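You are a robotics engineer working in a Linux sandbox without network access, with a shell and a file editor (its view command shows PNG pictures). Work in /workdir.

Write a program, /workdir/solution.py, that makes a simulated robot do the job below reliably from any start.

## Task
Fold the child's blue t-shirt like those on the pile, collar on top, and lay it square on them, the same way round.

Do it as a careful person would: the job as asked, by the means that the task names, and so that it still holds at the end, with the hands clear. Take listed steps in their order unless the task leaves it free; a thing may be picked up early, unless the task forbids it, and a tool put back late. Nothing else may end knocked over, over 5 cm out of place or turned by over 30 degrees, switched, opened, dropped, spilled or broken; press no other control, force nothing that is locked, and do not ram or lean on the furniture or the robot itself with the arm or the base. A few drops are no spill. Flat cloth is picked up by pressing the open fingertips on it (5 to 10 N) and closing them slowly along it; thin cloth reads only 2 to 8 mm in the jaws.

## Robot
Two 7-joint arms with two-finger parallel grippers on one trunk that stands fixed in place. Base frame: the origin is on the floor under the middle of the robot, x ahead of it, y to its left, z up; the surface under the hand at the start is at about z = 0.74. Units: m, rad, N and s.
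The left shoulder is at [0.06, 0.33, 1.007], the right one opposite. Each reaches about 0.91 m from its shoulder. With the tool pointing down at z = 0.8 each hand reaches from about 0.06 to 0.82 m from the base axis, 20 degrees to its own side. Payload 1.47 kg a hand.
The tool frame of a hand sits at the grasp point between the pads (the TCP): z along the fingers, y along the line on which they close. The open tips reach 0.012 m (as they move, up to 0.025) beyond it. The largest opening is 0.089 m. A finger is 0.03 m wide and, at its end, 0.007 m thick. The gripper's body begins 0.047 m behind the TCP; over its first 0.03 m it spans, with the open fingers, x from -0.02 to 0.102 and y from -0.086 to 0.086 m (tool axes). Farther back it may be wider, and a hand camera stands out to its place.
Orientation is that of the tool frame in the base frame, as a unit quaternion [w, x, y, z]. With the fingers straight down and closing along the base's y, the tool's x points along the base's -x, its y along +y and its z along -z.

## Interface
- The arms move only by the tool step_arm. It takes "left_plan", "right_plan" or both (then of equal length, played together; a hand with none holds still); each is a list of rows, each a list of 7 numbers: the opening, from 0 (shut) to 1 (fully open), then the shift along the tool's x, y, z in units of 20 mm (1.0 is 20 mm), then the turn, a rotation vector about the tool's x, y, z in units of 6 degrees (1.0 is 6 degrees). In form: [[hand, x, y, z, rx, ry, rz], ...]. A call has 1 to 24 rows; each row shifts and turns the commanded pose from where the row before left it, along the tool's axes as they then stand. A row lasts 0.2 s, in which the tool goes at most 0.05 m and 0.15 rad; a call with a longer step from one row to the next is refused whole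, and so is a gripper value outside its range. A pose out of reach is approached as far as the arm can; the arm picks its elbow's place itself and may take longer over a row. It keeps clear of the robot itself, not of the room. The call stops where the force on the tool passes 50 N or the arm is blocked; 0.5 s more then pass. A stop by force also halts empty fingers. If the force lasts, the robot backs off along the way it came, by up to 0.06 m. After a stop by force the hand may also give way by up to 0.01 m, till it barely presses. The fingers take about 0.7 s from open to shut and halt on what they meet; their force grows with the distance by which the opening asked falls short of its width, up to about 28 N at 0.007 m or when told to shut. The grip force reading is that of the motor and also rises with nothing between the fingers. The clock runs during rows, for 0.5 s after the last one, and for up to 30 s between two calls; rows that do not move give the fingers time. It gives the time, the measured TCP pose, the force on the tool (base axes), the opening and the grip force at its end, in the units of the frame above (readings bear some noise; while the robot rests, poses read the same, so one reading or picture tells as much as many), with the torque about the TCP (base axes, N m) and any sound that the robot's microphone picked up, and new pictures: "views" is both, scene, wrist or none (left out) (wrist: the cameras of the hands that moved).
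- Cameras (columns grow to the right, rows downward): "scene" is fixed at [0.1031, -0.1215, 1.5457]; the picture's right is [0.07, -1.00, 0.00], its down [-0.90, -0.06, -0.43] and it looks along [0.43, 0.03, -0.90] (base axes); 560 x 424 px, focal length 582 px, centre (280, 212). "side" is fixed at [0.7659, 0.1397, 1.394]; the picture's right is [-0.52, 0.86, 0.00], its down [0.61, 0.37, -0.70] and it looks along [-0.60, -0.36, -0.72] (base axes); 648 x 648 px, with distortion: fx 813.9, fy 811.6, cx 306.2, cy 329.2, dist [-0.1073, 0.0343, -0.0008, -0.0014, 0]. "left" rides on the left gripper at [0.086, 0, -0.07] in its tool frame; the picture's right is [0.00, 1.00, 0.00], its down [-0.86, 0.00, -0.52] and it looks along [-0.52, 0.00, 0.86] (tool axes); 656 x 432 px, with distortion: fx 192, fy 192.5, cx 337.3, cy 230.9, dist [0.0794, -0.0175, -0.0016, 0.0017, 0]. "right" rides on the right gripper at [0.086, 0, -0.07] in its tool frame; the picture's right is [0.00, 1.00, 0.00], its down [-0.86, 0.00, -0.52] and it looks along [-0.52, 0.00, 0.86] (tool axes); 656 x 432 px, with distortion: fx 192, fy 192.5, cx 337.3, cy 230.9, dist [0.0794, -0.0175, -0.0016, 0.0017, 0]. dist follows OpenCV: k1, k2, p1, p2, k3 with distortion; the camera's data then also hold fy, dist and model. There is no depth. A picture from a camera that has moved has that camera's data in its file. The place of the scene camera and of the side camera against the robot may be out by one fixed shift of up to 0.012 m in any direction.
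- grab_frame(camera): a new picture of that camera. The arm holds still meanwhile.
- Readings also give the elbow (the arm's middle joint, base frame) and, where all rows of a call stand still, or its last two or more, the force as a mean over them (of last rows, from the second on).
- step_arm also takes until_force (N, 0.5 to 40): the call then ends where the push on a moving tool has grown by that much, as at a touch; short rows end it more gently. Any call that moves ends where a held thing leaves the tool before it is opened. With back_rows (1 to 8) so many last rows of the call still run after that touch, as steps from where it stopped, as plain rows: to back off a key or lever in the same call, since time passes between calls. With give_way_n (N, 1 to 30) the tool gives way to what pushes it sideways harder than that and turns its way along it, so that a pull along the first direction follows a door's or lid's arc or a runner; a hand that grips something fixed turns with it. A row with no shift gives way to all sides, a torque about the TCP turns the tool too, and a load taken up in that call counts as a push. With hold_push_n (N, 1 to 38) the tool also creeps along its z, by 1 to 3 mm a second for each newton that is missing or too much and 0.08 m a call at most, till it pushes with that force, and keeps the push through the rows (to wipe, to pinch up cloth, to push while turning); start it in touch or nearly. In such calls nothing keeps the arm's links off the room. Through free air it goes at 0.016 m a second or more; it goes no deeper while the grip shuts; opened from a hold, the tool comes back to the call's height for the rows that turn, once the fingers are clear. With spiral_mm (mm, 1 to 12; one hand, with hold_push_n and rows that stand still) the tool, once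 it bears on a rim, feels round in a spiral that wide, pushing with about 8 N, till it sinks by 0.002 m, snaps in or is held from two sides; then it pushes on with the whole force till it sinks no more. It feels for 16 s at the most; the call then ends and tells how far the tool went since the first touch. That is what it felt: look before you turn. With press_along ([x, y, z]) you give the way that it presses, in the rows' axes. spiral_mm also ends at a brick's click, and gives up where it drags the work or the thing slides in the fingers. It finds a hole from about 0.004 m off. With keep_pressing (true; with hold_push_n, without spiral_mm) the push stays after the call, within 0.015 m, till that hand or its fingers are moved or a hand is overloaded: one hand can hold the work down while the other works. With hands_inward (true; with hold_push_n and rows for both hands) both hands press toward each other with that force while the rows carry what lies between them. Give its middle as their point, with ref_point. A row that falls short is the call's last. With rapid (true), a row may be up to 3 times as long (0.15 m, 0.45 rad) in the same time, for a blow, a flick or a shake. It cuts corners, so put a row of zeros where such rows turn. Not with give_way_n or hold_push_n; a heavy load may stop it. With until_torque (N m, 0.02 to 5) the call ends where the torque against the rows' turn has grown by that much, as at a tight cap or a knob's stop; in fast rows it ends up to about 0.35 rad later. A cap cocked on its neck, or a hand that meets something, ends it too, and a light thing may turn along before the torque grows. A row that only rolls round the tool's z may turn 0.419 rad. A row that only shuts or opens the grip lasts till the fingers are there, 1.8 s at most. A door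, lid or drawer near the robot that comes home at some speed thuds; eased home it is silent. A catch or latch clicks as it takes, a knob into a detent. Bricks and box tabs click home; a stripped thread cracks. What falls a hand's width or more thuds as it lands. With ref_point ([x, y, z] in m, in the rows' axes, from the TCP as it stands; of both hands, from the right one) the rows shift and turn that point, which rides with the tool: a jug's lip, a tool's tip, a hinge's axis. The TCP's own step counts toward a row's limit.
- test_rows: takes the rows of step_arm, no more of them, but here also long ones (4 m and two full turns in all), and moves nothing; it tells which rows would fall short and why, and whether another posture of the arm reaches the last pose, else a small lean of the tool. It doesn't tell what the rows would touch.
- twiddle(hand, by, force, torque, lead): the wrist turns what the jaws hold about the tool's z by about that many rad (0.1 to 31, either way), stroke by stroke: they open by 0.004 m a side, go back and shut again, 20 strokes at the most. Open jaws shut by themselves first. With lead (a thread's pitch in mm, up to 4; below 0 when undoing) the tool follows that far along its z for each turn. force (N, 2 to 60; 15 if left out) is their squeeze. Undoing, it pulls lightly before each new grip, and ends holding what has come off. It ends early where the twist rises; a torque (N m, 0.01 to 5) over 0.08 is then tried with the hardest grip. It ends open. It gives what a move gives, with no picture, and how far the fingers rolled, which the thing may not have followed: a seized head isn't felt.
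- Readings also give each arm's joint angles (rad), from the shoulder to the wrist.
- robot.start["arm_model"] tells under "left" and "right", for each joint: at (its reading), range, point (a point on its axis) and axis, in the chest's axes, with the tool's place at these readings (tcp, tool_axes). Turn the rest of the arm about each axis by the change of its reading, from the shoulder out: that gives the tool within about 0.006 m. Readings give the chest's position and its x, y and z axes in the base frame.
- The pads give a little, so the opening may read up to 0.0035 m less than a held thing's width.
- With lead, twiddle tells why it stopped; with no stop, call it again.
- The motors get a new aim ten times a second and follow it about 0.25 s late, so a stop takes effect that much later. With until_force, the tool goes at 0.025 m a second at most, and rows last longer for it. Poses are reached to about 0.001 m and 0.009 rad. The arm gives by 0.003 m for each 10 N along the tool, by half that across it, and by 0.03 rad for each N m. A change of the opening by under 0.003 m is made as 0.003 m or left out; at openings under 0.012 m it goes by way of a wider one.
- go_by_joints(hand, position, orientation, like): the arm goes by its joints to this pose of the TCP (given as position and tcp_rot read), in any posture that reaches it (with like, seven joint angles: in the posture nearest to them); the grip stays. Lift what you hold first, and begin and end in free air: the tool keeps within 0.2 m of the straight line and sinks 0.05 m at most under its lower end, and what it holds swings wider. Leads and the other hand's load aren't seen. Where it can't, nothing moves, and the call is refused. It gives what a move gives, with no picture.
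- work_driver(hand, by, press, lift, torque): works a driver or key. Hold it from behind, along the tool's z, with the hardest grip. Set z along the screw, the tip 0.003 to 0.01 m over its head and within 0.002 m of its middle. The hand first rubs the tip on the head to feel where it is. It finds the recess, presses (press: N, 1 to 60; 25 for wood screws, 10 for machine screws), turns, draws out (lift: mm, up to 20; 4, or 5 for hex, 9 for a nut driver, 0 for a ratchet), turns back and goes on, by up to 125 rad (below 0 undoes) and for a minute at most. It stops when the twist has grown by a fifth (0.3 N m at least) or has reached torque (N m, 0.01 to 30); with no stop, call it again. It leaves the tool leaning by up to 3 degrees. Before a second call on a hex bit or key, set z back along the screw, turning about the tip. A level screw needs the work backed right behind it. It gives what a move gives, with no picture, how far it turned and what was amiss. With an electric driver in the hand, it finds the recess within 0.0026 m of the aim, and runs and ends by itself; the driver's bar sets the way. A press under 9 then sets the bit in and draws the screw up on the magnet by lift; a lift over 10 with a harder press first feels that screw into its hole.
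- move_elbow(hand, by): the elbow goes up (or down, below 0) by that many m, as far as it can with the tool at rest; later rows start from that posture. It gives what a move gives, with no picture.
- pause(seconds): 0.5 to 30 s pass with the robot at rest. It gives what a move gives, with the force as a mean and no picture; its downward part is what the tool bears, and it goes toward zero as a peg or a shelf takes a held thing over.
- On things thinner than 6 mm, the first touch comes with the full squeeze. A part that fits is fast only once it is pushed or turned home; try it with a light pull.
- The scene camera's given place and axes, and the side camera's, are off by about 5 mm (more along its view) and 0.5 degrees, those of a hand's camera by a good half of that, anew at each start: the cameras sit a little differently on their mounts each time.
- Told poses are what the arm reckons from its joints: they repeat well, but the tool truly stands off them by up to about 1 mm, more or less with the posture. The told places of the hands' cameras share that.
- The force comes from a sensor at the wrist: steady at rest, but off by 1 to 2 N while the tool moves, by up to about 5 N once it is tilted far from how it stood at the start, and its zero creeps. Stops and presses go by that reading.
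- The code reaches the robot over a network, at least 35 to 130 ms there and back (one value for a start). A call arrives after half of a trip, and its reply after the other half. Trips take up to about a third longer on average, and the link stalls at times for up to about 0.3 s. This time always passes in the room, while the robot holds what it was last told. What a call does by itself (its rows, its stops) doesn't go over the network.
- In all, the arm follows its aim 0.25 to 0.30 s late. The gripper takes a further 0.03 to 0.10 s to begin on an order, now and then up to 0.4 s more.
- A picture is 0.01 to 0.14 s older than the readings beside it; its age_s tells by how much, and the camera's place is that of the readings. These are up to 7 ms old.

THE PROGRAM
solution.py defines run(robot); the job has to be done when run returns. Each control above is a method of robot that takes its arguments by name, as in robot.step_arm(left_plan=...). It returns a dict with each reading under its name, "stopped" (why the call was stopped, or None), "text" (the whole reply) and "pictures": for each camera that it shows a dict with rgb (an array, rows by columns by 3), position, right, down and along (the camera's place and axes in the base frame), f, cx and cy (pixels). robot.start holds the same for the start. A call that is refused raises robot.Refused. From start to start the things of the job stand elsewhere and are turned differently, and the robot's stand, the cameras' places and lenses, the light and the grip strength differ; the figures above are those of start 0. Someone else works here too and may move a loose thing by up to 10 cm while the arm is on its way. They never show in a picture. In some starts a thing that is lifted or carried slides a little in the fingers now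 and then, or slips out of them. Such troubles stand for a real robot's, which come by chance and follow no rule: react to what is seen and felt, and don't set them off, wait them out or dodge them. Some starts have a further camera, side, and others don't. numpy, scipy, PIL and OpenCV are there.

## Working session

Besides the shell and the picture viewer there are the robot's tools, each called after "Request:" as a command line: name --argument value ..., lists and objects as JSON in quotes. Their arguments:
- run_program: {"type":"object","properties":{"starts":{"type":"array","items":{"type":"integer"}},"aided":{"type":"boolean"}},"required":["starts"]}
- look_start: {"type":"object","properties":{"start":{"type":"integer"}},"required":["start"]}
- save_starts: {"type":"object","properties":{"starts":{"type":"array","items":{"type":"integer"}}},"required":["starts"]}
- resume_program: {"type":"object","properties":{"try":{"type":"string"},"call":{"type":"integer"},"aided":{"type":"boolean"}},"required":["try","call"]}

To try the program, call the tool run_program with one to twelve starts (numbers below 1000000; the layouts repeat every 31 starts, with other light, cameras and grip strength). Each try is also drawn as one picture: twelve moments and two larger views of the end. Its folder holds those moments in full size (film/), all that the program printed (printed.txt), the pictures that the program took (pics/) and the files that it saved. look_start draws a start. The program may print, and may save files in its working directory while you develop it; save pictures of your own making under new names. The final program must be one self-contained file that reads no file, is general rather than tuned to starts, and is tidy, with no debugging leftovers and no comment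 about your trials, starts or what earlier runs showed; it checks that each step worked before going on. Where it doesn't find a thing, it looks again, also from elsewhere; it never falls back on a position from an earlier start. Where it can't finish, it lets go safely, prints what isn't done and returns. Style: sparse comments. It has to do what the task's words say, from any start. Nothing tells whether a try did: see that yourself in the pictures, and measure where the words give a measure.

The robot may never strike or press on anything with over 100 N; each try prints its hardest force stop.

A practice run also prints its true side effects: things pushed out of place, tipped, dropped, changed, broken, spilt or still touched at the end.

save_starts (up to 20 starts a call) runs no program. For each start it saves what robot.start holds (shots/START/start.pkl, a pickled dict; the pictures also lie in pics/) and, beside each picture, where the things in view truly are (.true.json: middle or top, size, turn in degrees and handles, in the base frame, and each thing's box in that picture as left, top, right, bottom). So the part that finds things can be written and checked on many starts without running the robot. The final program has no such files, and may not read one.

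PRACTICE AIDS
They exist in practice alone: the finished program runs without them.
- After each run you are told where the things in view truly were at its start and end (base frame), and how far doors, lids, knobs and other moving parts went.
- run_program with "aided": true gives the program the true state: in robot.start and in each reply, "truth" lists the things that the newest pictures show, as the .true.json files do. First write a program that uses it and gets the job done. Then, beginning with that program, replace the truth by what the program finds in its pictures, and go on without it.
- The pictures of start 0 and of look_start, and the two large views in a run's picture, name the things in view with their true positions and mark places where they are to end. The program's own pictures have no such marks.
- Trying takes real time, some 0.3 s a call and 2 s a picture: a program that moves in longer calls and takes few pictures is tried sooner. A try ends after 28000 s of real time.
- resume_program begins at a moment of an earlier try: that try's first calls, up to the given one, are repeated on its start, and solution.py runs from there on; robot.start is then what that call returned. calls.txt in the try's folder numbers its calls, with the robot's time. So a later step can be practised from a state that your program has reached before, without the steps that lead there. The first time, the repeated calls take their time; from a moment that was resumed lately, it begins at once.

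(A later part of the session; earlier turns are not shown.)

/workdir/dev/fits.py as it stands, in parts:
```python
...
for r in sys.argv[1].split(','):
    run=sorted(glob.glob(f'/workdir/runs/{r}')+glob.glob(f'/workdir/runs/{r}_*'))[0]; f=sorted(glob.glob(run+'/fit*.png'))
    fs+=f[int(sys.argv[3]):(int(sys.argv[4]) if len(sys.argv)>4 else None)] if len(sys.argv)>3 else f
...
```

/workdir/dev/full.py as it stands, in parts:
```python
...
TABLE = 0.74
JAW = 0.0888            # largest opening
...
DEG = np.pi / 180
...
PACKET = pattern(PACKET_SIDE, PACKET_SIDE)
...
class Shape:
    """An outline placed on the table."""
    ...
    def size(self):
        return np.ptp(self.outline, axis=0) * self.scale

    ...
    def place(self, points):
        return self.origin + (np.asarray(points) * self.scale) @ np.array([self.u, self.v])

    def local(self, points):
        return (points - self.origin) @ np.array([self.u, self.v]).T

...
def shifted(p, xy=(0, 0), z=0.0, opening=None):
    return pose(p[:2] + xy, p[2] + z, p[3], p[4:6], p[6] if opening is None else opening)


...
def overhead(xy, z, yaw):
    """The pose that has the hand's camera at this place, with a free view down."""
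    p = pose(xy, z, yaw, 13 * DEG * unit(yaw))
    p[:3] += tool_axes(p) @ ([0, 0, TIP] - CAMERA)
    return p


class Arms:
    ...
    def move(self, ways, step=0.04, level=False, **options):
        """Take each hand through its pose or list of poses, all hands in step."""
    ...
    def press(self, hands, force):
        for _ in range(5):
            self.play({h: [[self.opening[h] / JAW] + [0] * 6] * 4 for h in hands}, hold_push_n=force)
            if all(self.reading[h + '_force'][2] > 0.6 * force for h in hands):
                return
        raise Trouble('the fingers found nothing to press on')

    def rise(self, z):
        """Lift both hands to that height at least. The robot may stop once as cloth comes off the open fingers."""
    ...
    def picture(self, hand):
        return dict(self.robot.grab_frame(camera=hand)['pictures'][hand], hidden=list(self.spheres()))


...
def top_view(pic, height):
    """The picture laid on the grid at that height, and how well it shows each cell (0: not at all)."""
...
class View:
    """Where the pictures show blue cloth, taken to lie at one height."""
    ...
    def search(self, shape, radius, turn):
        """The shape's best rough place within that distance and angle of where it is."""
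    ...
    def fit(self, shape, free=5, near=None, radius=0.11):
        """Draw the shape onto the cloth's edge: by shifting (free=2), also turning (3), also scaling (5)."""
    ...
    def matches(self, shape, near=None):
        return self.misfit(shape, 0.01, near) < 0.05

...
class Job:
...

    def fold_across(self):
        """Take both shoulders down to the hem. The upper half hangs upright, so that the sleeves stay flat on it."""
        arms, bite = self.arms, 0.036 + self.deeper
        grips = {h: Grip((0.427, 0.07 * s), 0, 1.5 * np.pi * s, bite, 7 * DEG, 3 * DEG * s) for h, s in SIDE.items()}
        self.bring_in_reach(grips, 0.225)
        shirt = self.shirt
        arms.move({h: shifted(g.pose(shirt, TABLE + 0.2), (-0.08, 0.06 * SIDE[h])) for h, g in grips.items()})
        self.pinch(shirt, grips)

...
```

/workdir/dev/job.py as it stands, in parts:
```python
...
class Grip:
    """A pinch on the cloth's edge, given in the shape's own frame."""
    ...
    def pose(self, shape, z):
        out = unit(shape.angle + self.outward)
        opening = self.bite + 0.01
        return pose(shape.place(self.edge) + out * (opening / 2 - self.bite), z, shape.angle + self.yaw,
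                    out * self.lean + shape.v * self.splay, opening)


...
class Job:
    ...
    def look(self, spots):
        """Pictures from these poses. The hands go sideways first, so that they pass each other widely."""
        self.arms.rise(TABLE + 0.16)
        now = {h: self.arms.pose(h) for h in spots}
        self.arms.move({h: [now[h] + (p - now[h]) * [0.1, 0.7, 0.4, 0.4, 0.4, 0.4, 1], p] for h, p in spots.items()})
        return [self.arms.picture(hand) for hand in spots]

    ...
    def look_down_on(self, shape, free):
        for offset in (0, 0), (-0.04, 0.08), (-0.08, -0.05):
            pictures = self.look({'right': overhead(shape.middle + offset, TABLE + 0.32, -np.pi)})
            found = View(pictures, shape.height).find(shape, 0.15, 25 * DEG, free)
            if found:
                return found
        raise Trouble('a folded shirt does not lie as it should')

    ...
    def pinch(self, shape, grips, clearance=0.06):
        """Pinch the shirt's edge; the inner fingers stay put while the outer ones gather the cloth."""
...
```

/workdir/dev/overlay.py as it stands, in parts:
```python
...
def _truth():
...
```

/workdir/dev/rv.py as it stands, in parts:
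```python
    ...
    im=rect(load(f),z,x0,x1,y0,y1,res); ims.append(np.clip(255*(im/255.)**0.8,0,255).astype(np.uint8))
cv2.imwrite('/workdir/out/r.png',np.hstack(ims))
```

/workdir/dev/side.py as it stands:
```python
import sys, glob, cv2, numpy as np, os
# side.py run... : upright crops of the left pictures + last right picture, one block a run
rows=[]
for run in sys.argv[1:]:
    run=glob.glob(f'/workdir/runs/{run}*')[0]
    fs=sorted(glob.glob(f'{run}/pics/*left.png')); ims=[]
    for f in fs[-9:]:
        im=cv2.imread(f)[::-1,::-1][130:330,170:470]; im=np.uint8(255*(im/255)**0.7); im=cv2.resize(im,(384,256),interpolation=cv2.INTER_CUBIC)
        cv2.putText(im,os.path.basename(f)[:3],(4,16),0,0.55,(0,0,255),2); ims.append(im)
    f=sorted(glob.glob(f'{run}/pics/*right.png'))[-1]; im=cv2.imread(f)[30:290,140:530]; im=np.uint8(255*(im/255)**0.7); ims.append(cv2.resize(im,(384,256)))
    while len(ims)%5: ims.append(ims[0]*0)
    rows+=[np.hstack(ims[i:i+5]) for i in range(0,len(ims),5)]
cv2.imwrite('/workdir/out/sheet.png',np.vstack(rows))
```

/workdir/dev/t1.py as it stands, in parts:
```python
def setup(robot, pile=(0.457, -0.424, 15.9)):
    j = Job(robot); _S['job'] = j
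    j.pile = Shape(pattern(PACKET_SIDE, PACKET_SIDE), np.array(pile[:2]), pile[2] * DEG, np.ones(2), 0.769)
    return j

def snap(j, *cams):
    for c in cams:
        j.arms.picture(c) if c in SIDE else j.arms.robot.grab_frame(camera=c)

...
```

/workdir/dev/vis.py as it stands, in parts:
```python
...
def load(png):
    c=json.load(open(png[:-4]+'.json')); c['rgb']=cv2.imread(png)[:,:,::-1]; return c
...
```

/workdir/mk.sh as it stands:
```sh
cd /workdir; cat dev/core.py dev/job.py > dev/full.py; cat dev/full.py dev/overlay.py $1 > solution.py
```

```bash
cd /workdir && cat > dev/t.py <<'EOF'
def over(j):
    j.look({'right': overhead(j.pile.middle - (0.03, 0), TABLE + 0.28, -np.pi)})
    v = View([j.arms.picture('right')], 0.80); v.matches(j.pile); _truth()

def spread(j, u, v=0.0, start=0.04, force=3):
    arms, pile = j.arms, j.pile
    p = pose(pile.place((u, v)), 0.83, pile.angle - np.pi, (0, 0), start)
    arms.move({'right': [shifted(p, z=0.06), p, shifted(p, z=-0.025)]}, level=True)
    arms.press(['right'], force)
    p = arms.pose('right')
    arms.move({'right': [shifted(p, opening=o) for o in np.linspace(start, JAW, 7)[1:]]}, hold_push_n=force)
    arms.rise(TABLE + 0.16)

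def trial(robot):
    j = setup(robot, (0.457, -0.384, -3.3))
    over(j)
    spread(j, 0.07)
    over(j)
    spread(j, 0.0)
    over(j)
    spread(j, 0.06, start=0.06)
    over(j)
EOF
cat > dev/rr.py <<'EOF'
import sys,glob,cv2,numpy as np
# rr.py run... : contrast-enhanced fit pictures in a row a run
rows=[]
for run in sys.argv[1:]:
    run,*sel=run.split(':'); d=glob.glob(f'/workdir/runs/{run}*')[0]; fs=sorted(glob.glob(d+'/fit*.png'))
    fs=[fs[int(i)] for i in sel[0].split(',')] if sel else fs[-5:]
    ims=[]
    for f in fs:
        im=cv2.imread(f).astype(np.float32); m=np.median(im[100:200,100:200].reshape(-1,3),axis=0)
        im=np.uint8(np.clip((im-m)*2.2+m*130/m.mean(),0,255)); im=cv2.resize(im,(375,375),interpolation=cv2.INTER_CUBIC); cv2.putText(im,run[:3]+' '+d.split('start')[-1],(3,368),0,0.6,(0,0,255),2); ims.append(im)
    rows+=ims
while len(rows)%5 and len(rows)>5: rows.append(rows[0]*0)
cv2.imwrite('/workdir/out/r.png',np.vstack([np.hstack(rows[i:i+5]) for i in range(0,len(rows),5)]))
EOF
sed -i 's/^    j.pile = Shape(pattern(PACKET_SIDE, PACKET_SIDE)/    j.pile = Shape(PACKET/' dev/t1.py; sh mk.sh "dev/t1.py dev/t.py"
```

```text
(no output)
```

Request:
resume_program --try "026_start40" --call 103 --aided true

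```text
start 40: the program ran to its end; ended at 218 s after 35 calls; force stops 0; side effects: none; picture: runs/027_start40/film.png
truly, at the start (base frame, m): small blue t-shirt middle [0.487, 0.095, 0.742], its own corners (two of the hem, then the upper outer ends) [[0.277, -0.098, 0.742], [0.237, 0.233, 0.742], [0.571, 0.359, 0.743], [0.631, -0.142, 0.743]], the middle of its top edge [0.688, 0.119, 0.742], 100% lying open; folded blue t-shirt middle [0.457, -0.383, 0.771], turned -94.0 degrees; folded blue t-shirt middle [0.467, -0.384, 0.75], turned -97.0 degrees
truly, at the end (base frame, m): small blue t-shirt middle [0.458, -0.403, 0.793], its own corners (two of the hem, then the upper outer ends) [[0.552, -0.369, 0.795], [0.543, -0.449, 0.791], [0.51, -0.458, 0.797], [0.482, -0.461, 0.807]], the middle of its top edge [0.566, -0.425, 0.783], 28% lying open; folded blue t-shirt middle [0.456, -0.383, 0.771], turned -94.0 degrees; folded blue t-shirt middle [0.467, -0.384, 0.75], turned -97.0 degrees
```

```bash
cd /workdir && cat runs/027_start40/log.txt | cut -c1-220; python dev/rr.py 027
```

```text
 172.7    fit 1 pics [2] (0.457 -0.384) -3.3 size 0.220 0.180 h 0.769 mis [0.295, 0.158, 0.044] 
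 172.7      T own [[0.555, -0.354], [0.546, -0.432], [0.518, -0.429], [0.487, -0.436]] cor [[0.356, -0.463], [0.547, -0.489], [0.561, -0.302], [0.368, -0.288]] top 0.82 neck [0.57, -0.4, 0.805]
 172.7      P [0.457, -0.383, 0.771] -4.0
 176.9       call 5 r tip [0.527, -0.387, 0.801] F [-0.1, -0.1, 0.2] w 0.0400 j3 -2.3 
 178.4       call 6 r tip [0.528, -0.387, 0.797] F [0.1, -0.1, 0.7] w 0.0400 j3 -2.3 
 179.8       call 7 r tip [0.528, -0.387, 0.794] F [0.1, 0.2, 1.3] w 0.0400 j3 -2.3 
 181.2       call 8 r tip [0.528, -0.387, 0.793] F [-0.1, 0.2, 1.7] w 0.0400 j3 -2.3 
 182.6       call 9 r tip [0.528, -0.387, 0.791] F [-0.1, 0.2, 2.5] w 0.0400 j3 -2.3 
 185.7       call 10 r tip [0.527, -0.387, 0.783] F [0.1, 0.5, 0.7] w 0.0888 j3 -2.3 
 188.5    fit 2 pics [4] (0.457 -0.384) -3.3 size 0.220 0.180 h 0.769 mis [0.334, 0.193, 0.056] NO MATCH
 188.5      T own [[0.555, -0.354], [0.545, -0.439], [0.513, -0.441], [0.484, -0.443]] cor [[0.356, -0.464], [0.543, -0.501], [0.561, -0.301], [0.368, -0.289]] top 0.818 neck [0.567, -0.408, 0.783]
 188.5      P [0.456, -0.383, 0.771] -4.0
 192.3       call 16 r tip [0.456, -0.384, 0.799] F [0.2, -0.3, 0.3] w 0.0396 j3 -2.0 
 193.7       call 17 r tip [0.455, -0.384, 0.795] F [0.2, -0.2, 0.8] w 0.0396 j3 -2.0 
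 195.1       call 18 r tip [0.456, -0.384, 0.794] F [0.0, -0.2, 1.4] w 0.0396 j3 -2.0 
 196.5       call 19 r tip [0.456, -0.384, 0.793] F [0.0, -0.1, 2.2] w 0.0396 j3 -2.0 
 199.6       call 20 r tip [0.456, -0.384, 0.786] F [0.0, 0.5, 1.0] w 0.0888 j3 -2.0 
 202.2    fit 3 pics [6] (0.457 -0.384) -3.3 size 0.220 0.180 h 0.769 mis [0.429, 0.31, 0.12] NO MATCH
 202.2      T own [[0.553, -0.364], [0.544, -0.442], [0.512, -0.449], [0.483, -0.458]] cor [[0.352, -0.468], [0.551, -0.503], [0.56, -0.301], [0.371, -0.292]] top 0.818 neck [0.566, -0.419, 0.791]
 206.9       call 26 r tip [0.515, -0.388, 0.798] F [0.0, -0.1, 0.1] w 0.0603 j3 -2.1 
 208.3       call 27 r tip [0.515, -0.388, 0.794] F [0.2, -0.2, 0.6] w 0.0603 j3 -2.1 
 209.7       call 28 r tip [0.516, -0.388, 0.79] F [0.0, -0.1, 1.4] w 0.0603 j3 -2.1 
 211.1       call 29 r tip [0.515, -0.388, 0.789] F [0.5, -0.3, 1.6] w 0.0603 j3 -2.1 
 212.6       call 30 r tip [0.515, -0.388, 0.788] F [0.3, -0.2, 2.4] w 0.0603 j3 -2.1 
 214.6       call 31 r tip [0.516, -0.388, 0.783] F [-0.2, 0.6, 0.7] w 0.0888 j3 -2.2 
 217.6    fit 4 pics [8] (0.457 -0.384) -3.3 size 0.220 0.180 h 0.769 mis [0.443, 0.329, 0.145] NO MATCH
 217.6      T own [[0.552, -0.369], [0.543, -0.449], [0.51, -0.458], [0.482, -0.461]] cor [[0.352, -0.468], [0.544, -0.515], [0.56, -0.302], [0.372, -0.292]] top 0.817 neck [0.566, -0.425, 0.783]
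 217.6      T own [[0.552, -0.369], [0.543, -0.449], [0.51, -0.458], [0.482, -0.461]] cor [[0.352, -0.468], [0.544, -0.515], [0.56, -0.302], [0.372, -0.292]] top 0.817 neck [0.566, -0.425, 0.783]
```

View /workdir/out/r.png

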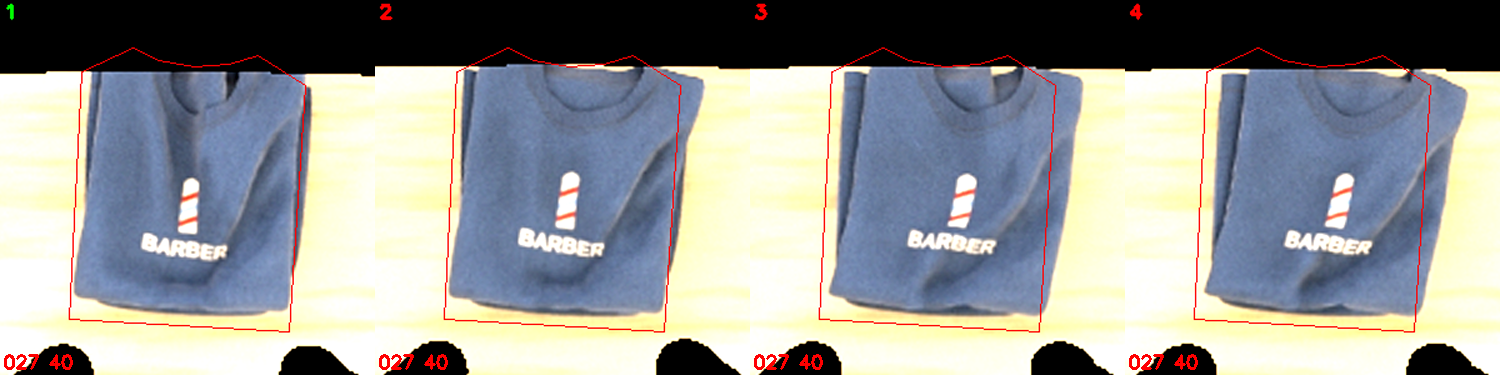

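```bash
cd /workdir && cat >> dev/t1.py <<'EOF'

def over(j):
    j.look({'right': overhead(j.pile.middle + (0.01, 0), TABLE + 0.32, -np.pi)})
    v = View([j.arms.picture('right')], 0.80); v.matches(j.pile); _truth()

def pull(j, course, step=0.025, top=0.782, side=True, rel=((0.004, 0, 0.022), (0.012, 0, 0.04), (0.024, 0.01, 0.04), (0.036, 0.03, 0.04), (0.04, 0.09, 0.04))):
    arms, pile, packet = j.arms, j.pile, j.packet
    arms.opening['right'] = 0
    u, v = packet.local(arms.pose('right')[:2])
    end = pile.origin + (u - 0.006) * pile.u + v * pile.v
    way = [pose(end + u * pile.u, top + z, pile.angle - 1.5 * np.pi, -lean * DEG * pile.u, 0) for u, z, lean in course]
    if side:
        c = pile.origin + (0.07, 0.27)
        arms.move({'left': [pose(c + (0, 0.15), 0.95, 1.5 * np.pi, (0, 0.3)), pose(c, 0.85, 1.5 * np.pi, (0, 0.85))]})
        for p in way:
            arms.move({'right': p}, step=step); snap(j, 'left'); _truth()
    else:
        arms.move({'right': way}, step=step)
    p = arms.pose('right')
    arms.move({'right': [shifted(p, -pile.u * back, z, opening) for back, z, opening in rel]})
    if side:
        snap(j, 'left')
        arms.move({'left': shifted(arms.pose('left'), (0, 0.15), 0.05)})
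    over(j)

def s40(robot):
    j = setup(robot, (0.457, -0.384, -3.3))
    j.packet = Shape(PACKET, np.array([0.724, -0.395]), 0.8 * DEG, np.array([0.212 / 0.22, 0.185 / 0.18]), 0.755)
    return j
EOF
cat > dev/t.py <<'EOF'
def trial(robot):
    pull(s40(robot), ((0.245, 0.03, 20), (0.20, 0.06, 25), (0.15, 0.075, 30), (0.10, 0.075, 30), (0.05, 0.06, 30), (0.017, 0.04, 30), (0, 0.014, 30)))
EOF
sh mk.sh "dev/t1.py dev/t.py"
```

```text
(no output)
```

Request:
resume_program --try "026_start40" --call 99 --aided true

```text
start 40: the program ran to its end; ended at 181 s after 21 calls; force stops 0; side effects: none; picture: runs/028_start40/film.png
truly, at the start (base frame, m): small blue t-shirt middle [0.487, 0.095, 0.742], its own corners (two of the hem, then the upper outer ends) [[0.277, -0.098, 0.742], [0.237, 0.233, 0.742], [0.571, 0.359, 0.743], [0.631, -0.142, 0.743]], the middle of its top edge [0.688, 0.119, 0.742], 100% lying open; folded blue t-shirt middle [0.457, -0.383, 0.771], turned -94.0 degrees; folded blue t-shirt middle [0.467, -0.384, 0.75], turned -97.0 degrees
truly, at the end (base frame, m): small blue t-shirt middle [0.456, -0.39, 0.794], its own corners (two of the hem, then the upper outer ends) [[0.55, -0.354, 0.79], [0.542, -0.434, 0.791], [0.513, -0.43, 0.797], [0.48, -0.436, 0.808]], the middle of its top edge [0.566, -0.403, 0.796], 27% lying open; folded blue t-shirt middle [0.456, -0.383, 0.771], turned -94.0 degrees; folded blue t-shirt middle [0.467, -0.384, 0.75], turned -97.0 degrees
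```

```bash
cd /workdir && cat runs/028_start40/log.txt | cut -c1-220 | sed 's/own.*cor/cor/'; python dev/side.py 028
```

```text
 166.3       call 2 r tip [0.626, -0.394, 0.809] F [-0.5, -0.2, -0.8] w 0.0041 j3 -1.0 
 166.3      T cor [[0.587, -0.317], [0.588, -0.472], [0.778, -0.494], [0.766, -0.303]] top 0.836 neck [0.794, -0.405, 0.742]
 166.3      P [0.457, -0.383, 0.771] -4.0
 167.6       call 4 r tip [0.581, -0.392, 0.843] F [-0.6, 0.0, -0.4] w 0.0041 j3 -1.2 
 167.6      T cor [[0.53, -0.459], [0.705, -0.499], [0.72, -0.326], [0.539, -0.317]] top 0.868 neck [0.726, -0.409, 0.742]
 168.9       call 6 r tip [0.532, -0.389, 0.856] F [-0.2, 0.4, -0.5] w 0.0041 j3 -1.9 
 168.9      T cor [[0.481, -0.453], [0.657, -0.497], [0.677, -0.328], [0.493, -0.313]] top 0.88 neck [0.679, -0.409, 0.742]
 170.4       call 8 r tip [0.482, -0.387, 0.858] F [0.0, 0.0, -0.4] w 0.0041 j3 -2.1 
 170.4      T cor [[0.445, -0.46], [0.62, -0.49], [0.636, -0.321], [0.451, -0.308]] top 0.881 neck [0.637, -0.409, 0.749]
 171.7       call 10 r tip [0.431, -0.384, 0.841] F [-0.4, 0.0, -0.3] w 0.0041 j3 -2.2 
 171.7      T cor [[0.394, -0.457], [0.587, -0.489], [0.59, -0.302], [0.405, -0.302]] top 0.865 neck [0.601, -0.406, 0.77]
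 172.8       call 12 r tip [0.399, -0.381, 0.822] F [0.0, -0.3, -0.3] w 0.0041 j3 -2.2 
 172.8      T cor [[0.368, -0.46], [0.563, -0.489], [0.569, -0.299], [0.38, -0.293]] top 0.847 neck [0.579, -0.404, 0.78]
 174.0       call 14 r tip [0.382, -0.38, 0.796] F [0.3, -0.1, 0.2] w 0.0041 j3 -2.1 
 174.0      T cor [[0.356, -0.462], [0.544, -0.491], [0.559, -0.299], [0.367, -0.29]] top 0.821 neck [0.569, -0.403, 0.798]
 181.1    fit 1 pics [10] (0.457 -0.384) -3.3 size 0.220 0.180 h 0.769 mis [0.295, 0.152, 0.04] 
 181.1      T cor [[0.351, -0.463], [0.55, -0.483], [0.556, -0.299], [0.362, -0.29]] top 0.819 neck [0.566, -0.403, 0.796]
 181.1      P [0.456, -0.383, 0.771] -4.0
 181.1      T cor [[0.351, -0.463], [0.55, -0.483], [0.556, -0.299], [0.362, -0.29]] top 0.819 neck [0.566, -0.403, 0.796]
```

View /workdir/out/sheet.png

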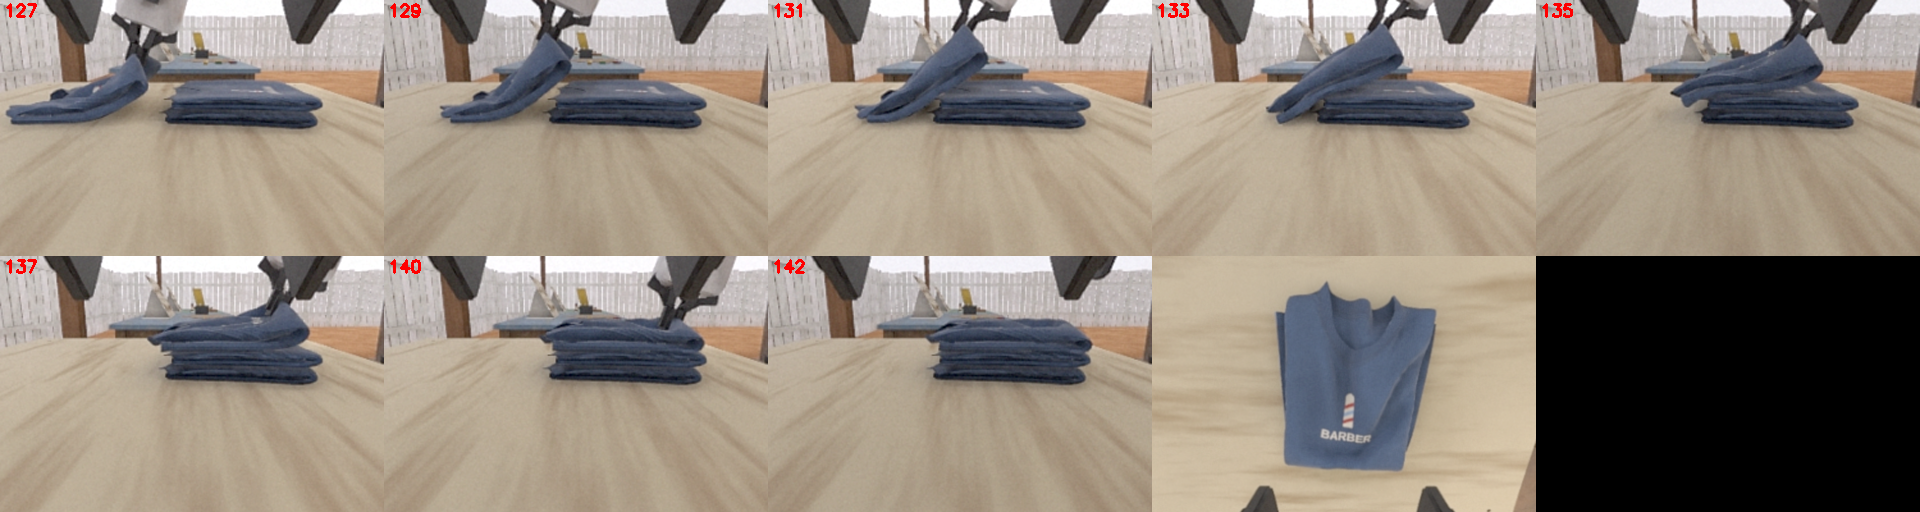

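```bash
cd /workdir && for s in 31 32 33 34 35 36 37 38 39 40 41 42; do echo -n "$s "; grep -A8 lift_onto runs/026_start$s/log.txt | grep call | tail -2 | sed 's/.*tip//' | tr '\n' ' '; grep " pile (" runs/026_start$s/log.txt | tail -1 | sed 's/.* h /h /'; done; cat > dev/t.py <<'EOF'
def trial(robot):
    j = s40(robot)
    bite = 0.055
    j.packet = j.pinch(j.packet, {'right': Grip((-0.11, 0), np.pi, -1.5 * np.pi, bite, 10 * DEG)}, 0.09)['right']
    pull(j, ((0.245, 0.03, 20), (0.20, 0.065, 25), (0.15, 0.08, 30), (0.10, 0.08, 30), (0.05, 0.065, 30), (0.017, 0.04, 30), (0, 0.014, 30)),
         rel=((0.004, 0, 0.022), (0.012, 0, 0.04), (0.03, 0.005, 0.045), (0.05, 0.02, 0.045), (0.055, 0.09, 0.045)))
EOF
sh mk.sh "dev/t1.py dev/t.py"
```

```text
31  [0.56, -0.507, 0.743] F [-1.9, 0.0, 4.9] w 0.0088 j3 -2.5   [0.279, -0.465, 0.791] F [1.5, -0.7, 0.6] w 0.0076 j3 -1.0  h 0.762
32  [0.628, -0.338, 0.743] F [-1.2, -1.6, 4.5] w 0.0079 j3 -0.6   [0.399, -0.495, 0.799] F [0.4, -0.3, 0.0] w 0.0076 j3 -1.3  h 0.771
33  [0.67, -0.326, 0.743] F [-2.0, -0.9, 6.3] w 0.0072 j3 -0.6   [0.435, -0.474, 0.794] F [0.5, 0.4, 0.1] w 0.0064 j3 -1.5  h 0.768
34  [0.59, -0.328, 0.743] F [-1.6, -0.4, 4.5] w 0.0072 j3 -0.7   [0.314, -0.391, 0.802] F [0.4, -0.5, 0.4] w 0.0068 j3 -1.0  h 0.774
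35  [0.636, -0.448, 0.744] F [-1.9, 0.0, 5.9] w 0.0073 j3 -0.9   [0.355, -0.469, 0.791] F [0.7, -0.4, 0.4] w 0.0067 j3 -2.3  h 0.765
36  [0.615, -0.371, 0.744] F [-1.5, -0.9, 4.7] w 0.0069 j3 -0.6   [0.355, -0.452, 0.794] F [0.7, 0.4, 0.1] w 0.0039 j3 -1.2  h 0.768
37  [0.608, -0.389, 0.743] F [-2.5, 0.9, 6.7] w 0.0072 j3 -0.8   [0.336, -0.447, 0.798] F [0.1, 1.3, 0.7] w 0.0040 j3 -2.5  h 0.771
38  [0.563, -0.495, 0.744] F [-1.9, 0.5, 5.5] w 0.0080 j3 -2.5   [0.302, -0.407, 0.792] F [0.4, -0.4, 0.6] w 0.0067 j3 -2.3  h 0.765
39  [0.565, -0.372, 0.744] F [-1.9, 0.2, 4.8] w 0.0068 j3 -0.5   [0.29, -0.386, 0.795] F [0.7, 0.4, -0.2] w 0.0056 j3 -0.8  h 0.768
40  [0.655, -0.397, 0.743] F [-1.9, -0.1, 5.4] w 0.0041 j3 -0.9   [0.383, -0.379, 0.79] F [1.4, 0.0, 2.8] w 0.0041 j3 -2.1  h 0.762
41  [0.638, -0.506, 0.743] F [-1.2, 0.1, 4.9] w 0.0056 j3 -2.7   [0.381, -0.393, 0.798] F [0.5, -0.5, 0.1] w 0.0052 j3 -2.4  h 0.771
42  [0.574, -0.326, 0.743] F [-1.7, 0.0, 5.1] w 0.0071 j3 -0.5   [0.301, -0.378, 0.798] F [0.2, 0.0, 0.0] w 0.0040 j3 -0.8  h 0.771
```

Request:
resume_program --try "026_start40" --call 91 --aided true

```text
start 40: the program ran to its end; ended at 181 s after 28 calls; force stops 0; side effects: none; picture: runs/029_start40/film.png
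truly, at the start (base frame, m): small blue t-shirt middle [0.487, 0.095, 0.742], its own corners (two of the hem, then the upper outer ends) [[0.277, -0.098, 0.742], [0.237, 0.233, 0.742], [0.571, 0.359, 0.743], [0.631, -0.142, 0.743]], the middle of its top edge [0.688, 0.119, 0.742], 100% lying open; folded blue t-shirt middle [0.457, -0.383, 0.771], turned -94.0 degrees; folded blue t-shirt middle [0.467, -0.384, 0.75], turned -97.0 degrees
truly, at the end (base frame, m): small blue t-shirt middle [0.459, -0.387, 0.795], its own corners (two of the hem, then the upper outer ends) [[0.552, -0.354, 0.791], [0.541, -0.43, 0.791], [0.515, -0.426, 0.796], [0.481, -0.435, 0.805]], the middle of its top edge [0.573, -0.398, 0.796], 27% lying open; folded blue t-shirt middle [0.457, -0.383, 0.771], turned -94.0 degrees; folded blue t-shirt middle [0.467, -0.384, 0.75], turned -97.0 degrees
```

```bash
cd /workdir && cat runs/029_start40/log.txt | cut -c1-220 | sed 's/own.*cor/cor/'; python dev/side.py 029
```

```text
 153.1    fit 1 pics [1] (0.725 -0.395) 0.8 size 0.212 0.185 h 0.755 mis [0.061, 0.0, 0.0] 
 156.2       call 4 r tip [0.642, -0.396, 0.741] F [-0.6, 0.0, 0.6] w 0.0648 j3 -0.9 
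 157.6       call 5 r tip [0.643, -0.396, 0.741] F [-2.6, 0.6, 5.6] w 0.0657 j3 -0.9 
 157.6    fit 2 pics [2] (0.725 -0.395) 0.8 size 0.212 0.185 h 0.755 mis [0.072, 0.0, 0.0] 
 160.4       call 7 r tip [0.673, -0.396, 0.745] F [-2.3, -0.1, 6.0] w 0.0060 j3 -0.9 
 166.0       call 9 r tip [0.644, -0.395, 0.809] F [-0.3, -0.1, -0.5] w 0.0056 j3 -1.0 
 166.0      T cor [[0.592, -0.328], [0.593, -0.461], [0.781, -0.493], [0.787, -0.32]] top 0.846 neck [0.796, -0.402, 0.742]
 166.0      P [0.457, -0.383, 0.771] -4.0
 167.3       call 11 r tip [0.599, -0.393, 0.847] F [-0.3, -0.4, -0.7] w 0.0056 j3 -1.2 
 167.3      T cor [[0.548, -0.456], [0.707, -0.494], [0.719, -0.322], [0.55, -0.325]] top 0.882 neck [0.725, -0.404, 0.742]
 168.7       call 13 r tip [0.549, -0.389, 0.861] F [0.0, -0.1, -0.5] w 0.0056 j3 -1.7 
 168.7      T cor [[0.503, -0.459], [0.645, -0.491], [0.661, -0.32], [0.5, -0.322]] top 0.895 neck [0.664, -0.401, 0.742]
 169.9       call 15 r tip [0.5, -0.387, 0.862] F [-0.5, -0.1, -0.4] w 0.0056 j3 -2.0 
 169.9      T cor [[0.451, -0.45], [0.616, -0.483], [0.625, -0.316], [0.456, -0.318]] top 0.897 neck [0.632, -0.401, 0.749]
 171.2       call 17 r tip [0.45, -0.384, 0.847] F [-0.2, 0.2, -0.1] w 0.0056 j3 -2.2 
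 171.2      T cor [[0.397, -0.443], [0.589, -0.487], [0.601, -0.312], [0.413, -0.312]] top 0.881 neck [0.595, -0.399, 0.762]
 172.3       call 19 r tip [0.416, -0.381, 0.822] F [-0.2, -0.1, -0.7] w 0.0056 j3 -2.1 
 172.3      T cor [[0.369, -0.449], [0.567, -0.485], [0.579, -0.312], [0.378, -0.306]] top 0.857 neck [0.576, -0.397, 0.773]
 173.6       call 21 r tip [0.4, -0.382, 0.797] F [0.0, -0.2, 0.2] w 0.0056 j3 -2.1 
 173.6      T cor [[0.358, -0.456], [0.557, -0.477], [0.559, -0.302], [0.368, -0.296]] top 0.833 neck [0.572, -0.399, 0.797]
 180.8    fit 3 pics [12] (0.457 -0.384) -3.3 size 0.220 0.180 h 0.769 mis [0.247, 0.153, 0.073] NO MATCH
 180.8      T cor [[0.356, -0.46], [0.558, -0.479], [0.559, -0.302], [0.367, -0.289]] top 0.827 neck [0.573, -0.398, 0.796]
 180.8      T cor [[0.356, -0.46], [0.558, -0.479], [0.559, -0.302], [0.367, -0.289]] top 0.827 neck [0.573, -0.398, 0.796]
```

View /workdir/out/sheet.png

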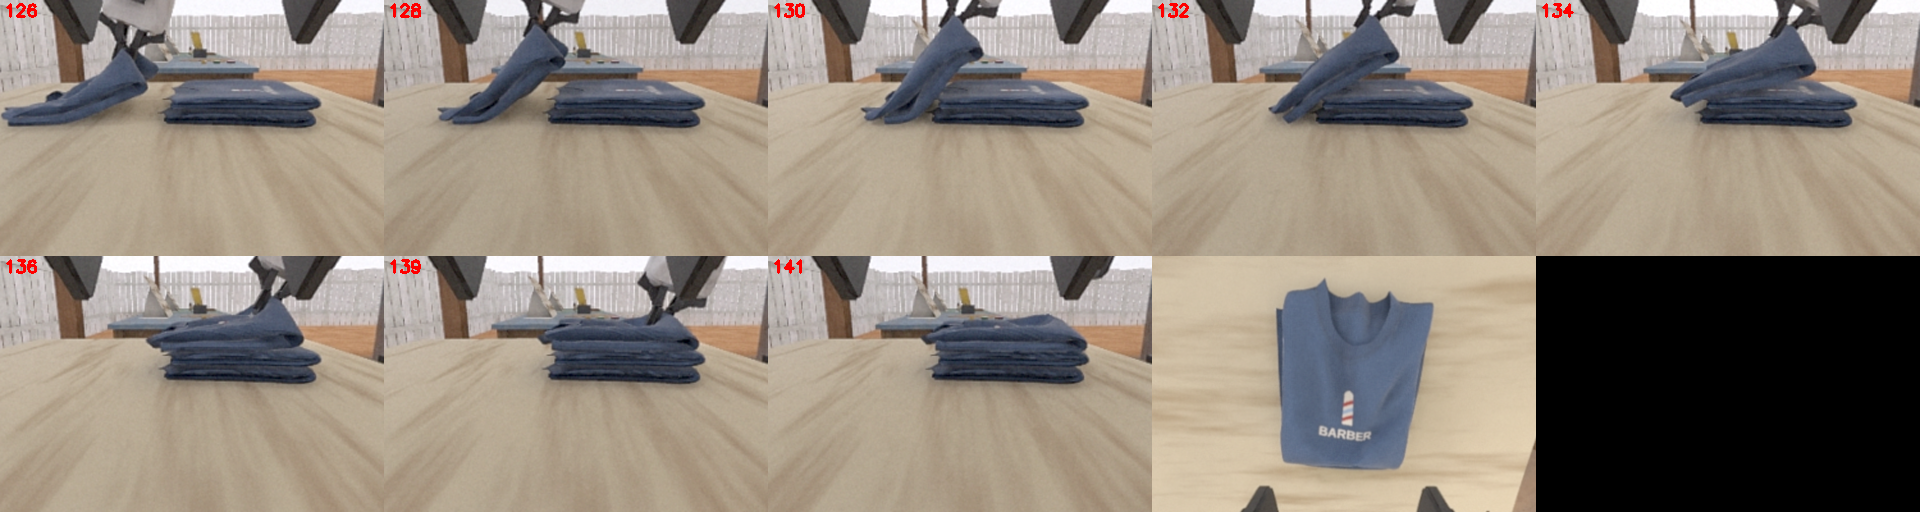

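```bash
cd /workdir && sed -n 76,86p runs/026_start40/calls.txt; grep -n "packet (" runs/026_start40/log.txt; cat >> dev/t1.py <<'EOF'

def hang(j, bite=0.036, lean=10, side=True, top=0.782, step=0.03):
    arms, pile = j.arms, j.pile
    packet = j.look_down_on(j.packet, 5)
    packet = replace(packet, angle=packet.angle % (2 * np.pi))
    grip = Grip((-0.11, 0), np.pi, -1.5 * np.pi, bite, lean * DEG)
    packet = j.pinch(packet, {'right': grip}, 0.09)['right']
    p = arms.pose('right')
    u, v = packet.local(p[:2])
    end = pile.origin + (u - 0.006) * pile.u + v * pile.v
    up = [pose(p[:2] + a * packet.u, TABLE + z, p[3], -l * DEG * packet.u, 0) for a, z, l in ((0.005, 0.05, 10), (0.03, 0.11, 10), (0.07, 0.17, 5), (0.13, 0.22, 0), (0.15, 0.265, 0))]
    arms.move({'right': up}, step=step); _truth()
    yaw = pile.angle - 1.5 * np.pi
    arms.move({'right': pose(end + 0.225 * pile.u, TABLE + 0.265, yaw, (0, 0), 0)}, step=step); _truth()
    pull(j, ((0.225, 0.22, 0), (0.22, 0.19, 5), (0.18, 0.17, 10), (0.13, 0.145, 20), (0.085, 0.115, 25), (0.046, 0.08, 30), (0.017, 0.04, 30), (0, 0.014, 30)), side=side, end=end)
EOF
python - <<'EOF'
s=open('/workdir/dev/t1.py').read()
s=s.replace("def pull(j, course, step=0.025,","def pull(j, course, end=None, step=0.025,")
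s=s.replace("    end = pile.origin + (u - 0.006) * pile.u + v * pile.v\n    way =","    if end is None: end = pile.origin + (u - 0.006) * pile.u + v * pile.v\n    way =")
open('/workdir/dev/t1.py','w').write(s)
EOF
cat > dev/t.py <<'EOF'
def trial(robot):
    j = setup(robot, (0.457, -0.384, -3.3))
    j.packet = Shape(PACKET, np.array([0.374, -0.008]), 187.5 * DEG, np.ones(2), 0.755)
    hang(j)
EOF
sh mk.sh "dev/t1.py dev/t.py"; grep -n "" runs/026_start40/calls.txt | sed -n 72,78p
```

```text
76 116.5 s step_arm
77 116.5 s grab_frame
78 119.8 s step_arm
79 119.9 s grab_frame
80 125.6 s step_arm
81 126.9 s step_arm
82 128.4 s step_arm
83 129.8 s step_arm
84 131.2 s step_arm
85 136.6 s step_arm
86 140.7 s step_arm
62: 119.8   packet (0.374 -0.008) 187.5 size 0.219 0.187 h 0.755
75: 148.7   packet (0.727 -0.397) 0.8 size 0.212 0.185 h 0.755
72:72 106.6 s step_arm
73:73 107.8 s step_arm
74:74 109.7 s step_arm
75:75 113.1 s step_arm
76:76 116.5 s step_arm
77:77 116.5 s grab_frame
78:78 119.8 s step_arm
```

Request:
resume_program --try "026_start40" --call 78 --aided true

```text
start 40: the program ran to its end; ended at 163 s after 34 calls; force stops 0; side effects: none; picture: runs/030_start40/film.png
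truly, at the start (base frame, m): small blue t-shirt middle [0.487, 0.095, 0.742], its own corners (two of the hem, then the upper outer ends) [[0.277, -0.098, 0.742], [0.237, 0.233, 0.742], [0.571, 0.359, 0.743], [0.631, -0.142, 0.743]], the middle of its top edge [0.688, 0.119, 0.742], 100% lying open; folded blue t-shirt middle [0.457, -0.383, 0.771], turned -94.0 degrees; folded blue t-shirt middle [0.467, -0.384, 0.75], turned -97.0 degrees
truly, at the end (base frame, m): small blue t-shirt middle [0.478, -0.387, 0.8], its own corners (two of the hem, then the upper outer ends) [[0.573, -0.349, 0.781], [0.538, -0.367, 0.783], [0.57, -0.49, 0.747], [0.506, -0.435, 0.794]], the middle of its top edge [0.568, -0.399, 0.782], 24% lying open; folded blue t-shirt middle [0.457, -0.383, 0.771], turned -94.0 degrees; folded blue t-shirt middle [0.467, -0.384, 0.75], turned -97.0 degrees
```

```bash
cd /workdir && cat runs/030_start40/log.txt | cut -c1-220 | sed 's/own.*cor/cor/'; python dev/side.py 030
```

```text
 120.8    fit 1 pics [1] (0.373 -0.009) 187.5 size 0.218 0.187 h 0.755 mis [0.073, 0.011, 0.001] 
 120.8   packet (0.373 -0.009) 187.5 size 0.218 0.187 h 0.755
 120.8      T cor [[0.263, 0.068], [0.286, -0.1], [0.496, -0.087], [0.472, 0.1]] top 0.775 neck [0.265, -0.021, 0.742]
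 125.3    fit 2 pics [2] (0.376 -0.009) 187.5 size 0.218 0.187 h 0.755 mis [0.065, 0.0, 0.0] 
 128.4       call 6 r tip [0.471, 0.005, 0.743] F [0.1, -0.2, 4.0] w 0.0463 j3 -0.1 
 128.4    fit 3 pics [3] (0.376 -0.009) 187.5 size 0.218 0.187 h 0.755 mis [0.058, 0.0, 0.0] 
 131.7       call 8 r tip [0.45, 0.002, 0.743] F [1.2, -0.5, 6.1] w 0.0041 j3 -0.1 
 135.0       call 9 r tip [0.3, -0.019, 1.002] F [-0.2, -0.3, -0.9] w 0.0041 j3 0.0 
 135.0      T cor [[0.264, 0.068], [0.286, -0.1], [0.496, -0.086], [0.471, 0.099]] top 0.773 neck [0.266, -0.021, 0.742]
 135.0      P [0.457, -0.383, 0.771] -4.0
 140.5       call 10 r tip [0.568, -0.351, 1.005] F [-0.2, -0.4, -0.5] w 0.0036 j3 -0.3 
 141.7       call 11 r tip [0.601, -0.392, 1.005] F [0.1, -0.4, -0.7] w 0.0036 j3 -0.3 
 141.7      T cor [[0.264, 0.068], [0.286, -0.1], [0.496, -0.086], [0.471, 0.099]] top 0.773 neck [0.266, -0.021, 0.742]
 146.9       call 13 r tip [0.601, -0.393, 1.002] F [-0.2, -0.2, -0.9] w 0.0036 j3 -0.3 
 146.9      T cor [[0.526, -0.399], [0.587, -0.487], [0.676, -0.362], [0.599, -0.31]] top 1.027 neck [0.6, -0.4, 0.8]
 148.3       call 15 r tip [0.595, -0.392, 0.972] F [-0.3, -0.2, -0.7] w 0.0036 j3 -0.3 
 148.3      T cor [[0.517, -0.408], [0.587, -0.487], [0.672, -0.358], [0.588, -0.31]] top 0.997 neck [0.598, -0.399, 0.77]
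 149.4       call 17 r tip [0.557, -0.39, 0.952] F [-0.5, -0.2, -0.5] w 0.0036 j3 -0.3 
 149.4      T cor [[0.492, -0.411], [0.57, -0.495], [0.653, -0.359], [0.541, -0.311]] top 0.977 neck [0.586, -0.399, 0.754]
 150.7       call 19 r tip [0.505, -0.388, 0.927] F [-0.6, -0.1, -0.6] w 0.0036 j3 -0.4 
 150.7      T cor [[0.47, -0.426], [0.587, -0.483], [0.629, -0.326], [0.484, -0.314]] top 0.951 neck [0.587, -0.399, 0.752]
 152.1       call 21 r tip [0.461, -0.385, 0.897] F [-0.5, 0.0, -0.4] w 0.0036 j3 -0.3 
 152.1      T cor [[0.447, -0.432], [0.587, -0.482], [0.619, -0.318], [0.448, -0.31]] top 0.92 neck [0.591, -0.398, 0.758]
 153.6       call 23 r tip [0.421, -0.383, 0.862] F [-0.4, -0.1, -0.3] w 0.0036 j3 -0.3 
 153.6      T cor [[0.416, -0.427], [0.573, -0.494], [0.601, -0.315], [0.413, -0.31]] top 0.885 neck [0.585, -0.396, 0.768]
 154.7       call 25 r tip [0.393, -0.382, 0.822] F [0.0, 0.1, 0.0] w 0.0036 j3 -0.3 
 154.7      T cor [[0.386, -0.418], [0.576, -0.489], [0.584, -0.312], [0.392, -0.309]] top 0.846 neck [0.576, -0.396, 0.776]
 156.0       call 27 r tip [0.376, -0.379, 0.796] F [0.3, -0.3, 0.4] w 0.0036 j3 -0.4 
 156.0      T cor [[0.366, -0.41], [0.572, -0.49], [0.566, -0.315], [0.385, -0.305]] top 0.836 neck [0.567, -0.398, 0.783]
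 163.2    fit 4 pics [14] (0.457 -0.384) -3.3 size 0.220 0.180 h 0.769 mis [0.414, 0.303, 0.142] NO MATCH
 163.2      T cor [[0.362, -0.409], [0.57, -0.49], [0.57, -0.312], [0.385, -0.305]] top 0.828 neck [0.568, -0.399, 0.782]
 163.2      T cor [[0.362, -0.409], [0.57, -0.49], [0.57, -0.312], [0.385, -0.305]] top 0.828 neck [0.568, -0.399, 0.782]
```

View /workdir/out/sheet.png

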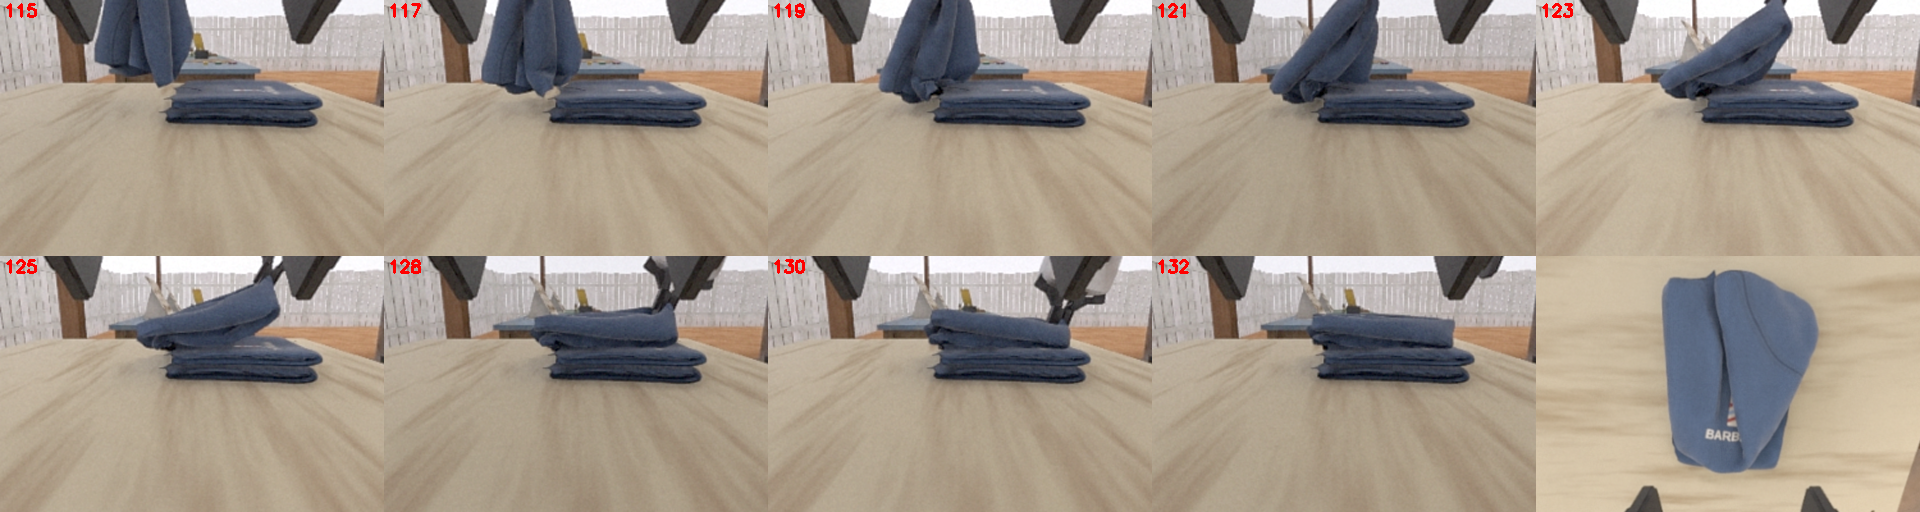

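```bash
cd /workdir && cat > dev/load.py <<'EOF'
import sys,glob,pickle,cv2,re,numpy as np,importlib.util,os
spec=importlib.util.spec_from_file_location('sol','/workdir/dev/full.py'); S=importlib.util.module_from_spec(spec); sys.modules['sol']=S; spec.loader.exec_module(S)
def pic(d,n):
    p=pickle.load(open(f'{d}/h{n:03d}.pkl','rb'))
    fs=sorted(glob.glob(d+'/pics/*.png'))
    import json
    for f in fs:
        j=f[:-4]+'.json'
        if os.path.exists(j):
            c=json.load(open(j))
            if np.allclose(c.get('position',[9,9,9]),p['position'],atol=2e-4):
                p['rgb']=cv2.imread(f)[...,::-1].copy(); return p
    raise KeyError(n)
def render(pics,h,c,shapes=(),half=0.15,view=None):
    tot=W=0
    for p in pics:
        rgb,w=S.top_view(p,h); tot,W=tot+rgb*w[...,None],W+w
    im=np.uint8(255*np.clip(tot/np.maximum(W,1e-9)[...,None]/255,0,1)**0.8)[...,::-1].copy(); k=0.3/half
    im=cv2.resize(im,None,fx=k,fy=k,interpolation=cv2.INTER_CUBIC)
    px=lambda p:np.int32(np.round(((np.asarray(p)-S.ORIGIN)/S.CELL+0.5)*k-0.5))[...,::-1]
    for sh,col in zip(shapes,((0,0,255),(0,255,0),(255,255,0))): cv2.polylines(im,[px(sh.place(sh.outline))],True,col,1)
    c=px(c); return cv2.getRectSubPix(im,(300,300),(float(c[0])+.5,float(c[1])+.5))[::-1,::-1].copy()
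def fits(d):
    out=[]; step=''
    for l in open(d+'/log.txt'):
        m=re.search(r'> (\w+)',l)
        if m and m.group(1)!='slide': step=m.group(1)
        m=re.search(r'fit (\d+) pics (\[.*?\]) \((\S+) (\S+)\) (\S+) size (\S+) (\S+) h (\S+)',l)
        if m: out.append((step,int(m.group(1)),eval(m.group(2)),*map(float,m.groups()[2:])))
    return out
def montage(ims,cols,name):
    ims=list(ims)
    while len(ims)%cols: ims.append(ims[0]*0)
    cv2.imwrite('/workdir/out/'+name,np.vstack([np.hstack(ims[i:i+cols]) for i in range(0,len(ims),cols)]))
EOF
cat > dev/hem.py <<'EOF'
from load import *
ims=[]
for s in range(31,43):
    d=f'/workdir/runs/026_start{s}'
    f=[x for x in fits(d) if x[0]=='fold_across' and len(x[2])==2 and x[3]>0.27 and abs(x[7]-0.183)<0.01][-1]
    pics=[pic(d,n) for n in f[2]]
    sh=S.Shape(S.STRIP,np.array(f[3:5]),f[5]*S.DEG,np.array([f[6]/0.44,f[7]/0.186]),0.746)
    v=S.View(pics,0.746); b=v.fit(sh,5,sh.origin-0.03*sh.u,0.15)
    print(s,np.round(b.origin-sh.origin,3),np.round((b.angle-sh.angle)/S.DEG,1),b.size.round(3))
    im=render(pics,0.746,sh.origin+0.05*sh.u,(sh,b)); cv2.putText(im,str(s),(3,20),0,0.7,(0,0,255),2); ims.append(im)
montage(ims,6,'m.png')
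EOF
cd dev && python hem.py
```

```text
31 [0.    0.002] 0.2 [0.443 0.197]
32 [ 0.   -0.01] -0.4 [0.442 0.204]
33 [-0. -0.] -0.1 [0.446 0.189]
34 [ 0.    -0.009] -0.5 [0.442 0.203]
35 [-0.     0.003] 0.4 [0.443 0.199]
36 [0.    0.001] 0.4 [0.445 0.193]
37 [ 0.001 -0.007] -0.4 [0.445 0.201]
38 [0.    0.001] 0.1 [0.442 0.187]
39 [-0.     0.001] 0.5 [0.446 0.195]
40 [ 0.    -0.001] -0.3 [0.439 0.19 ]
41 [ 0.    -0.001] 0.2 [0.444 0.198]
42 [ 0.001 -0.009] -0.2 [0.442 0.202]
```

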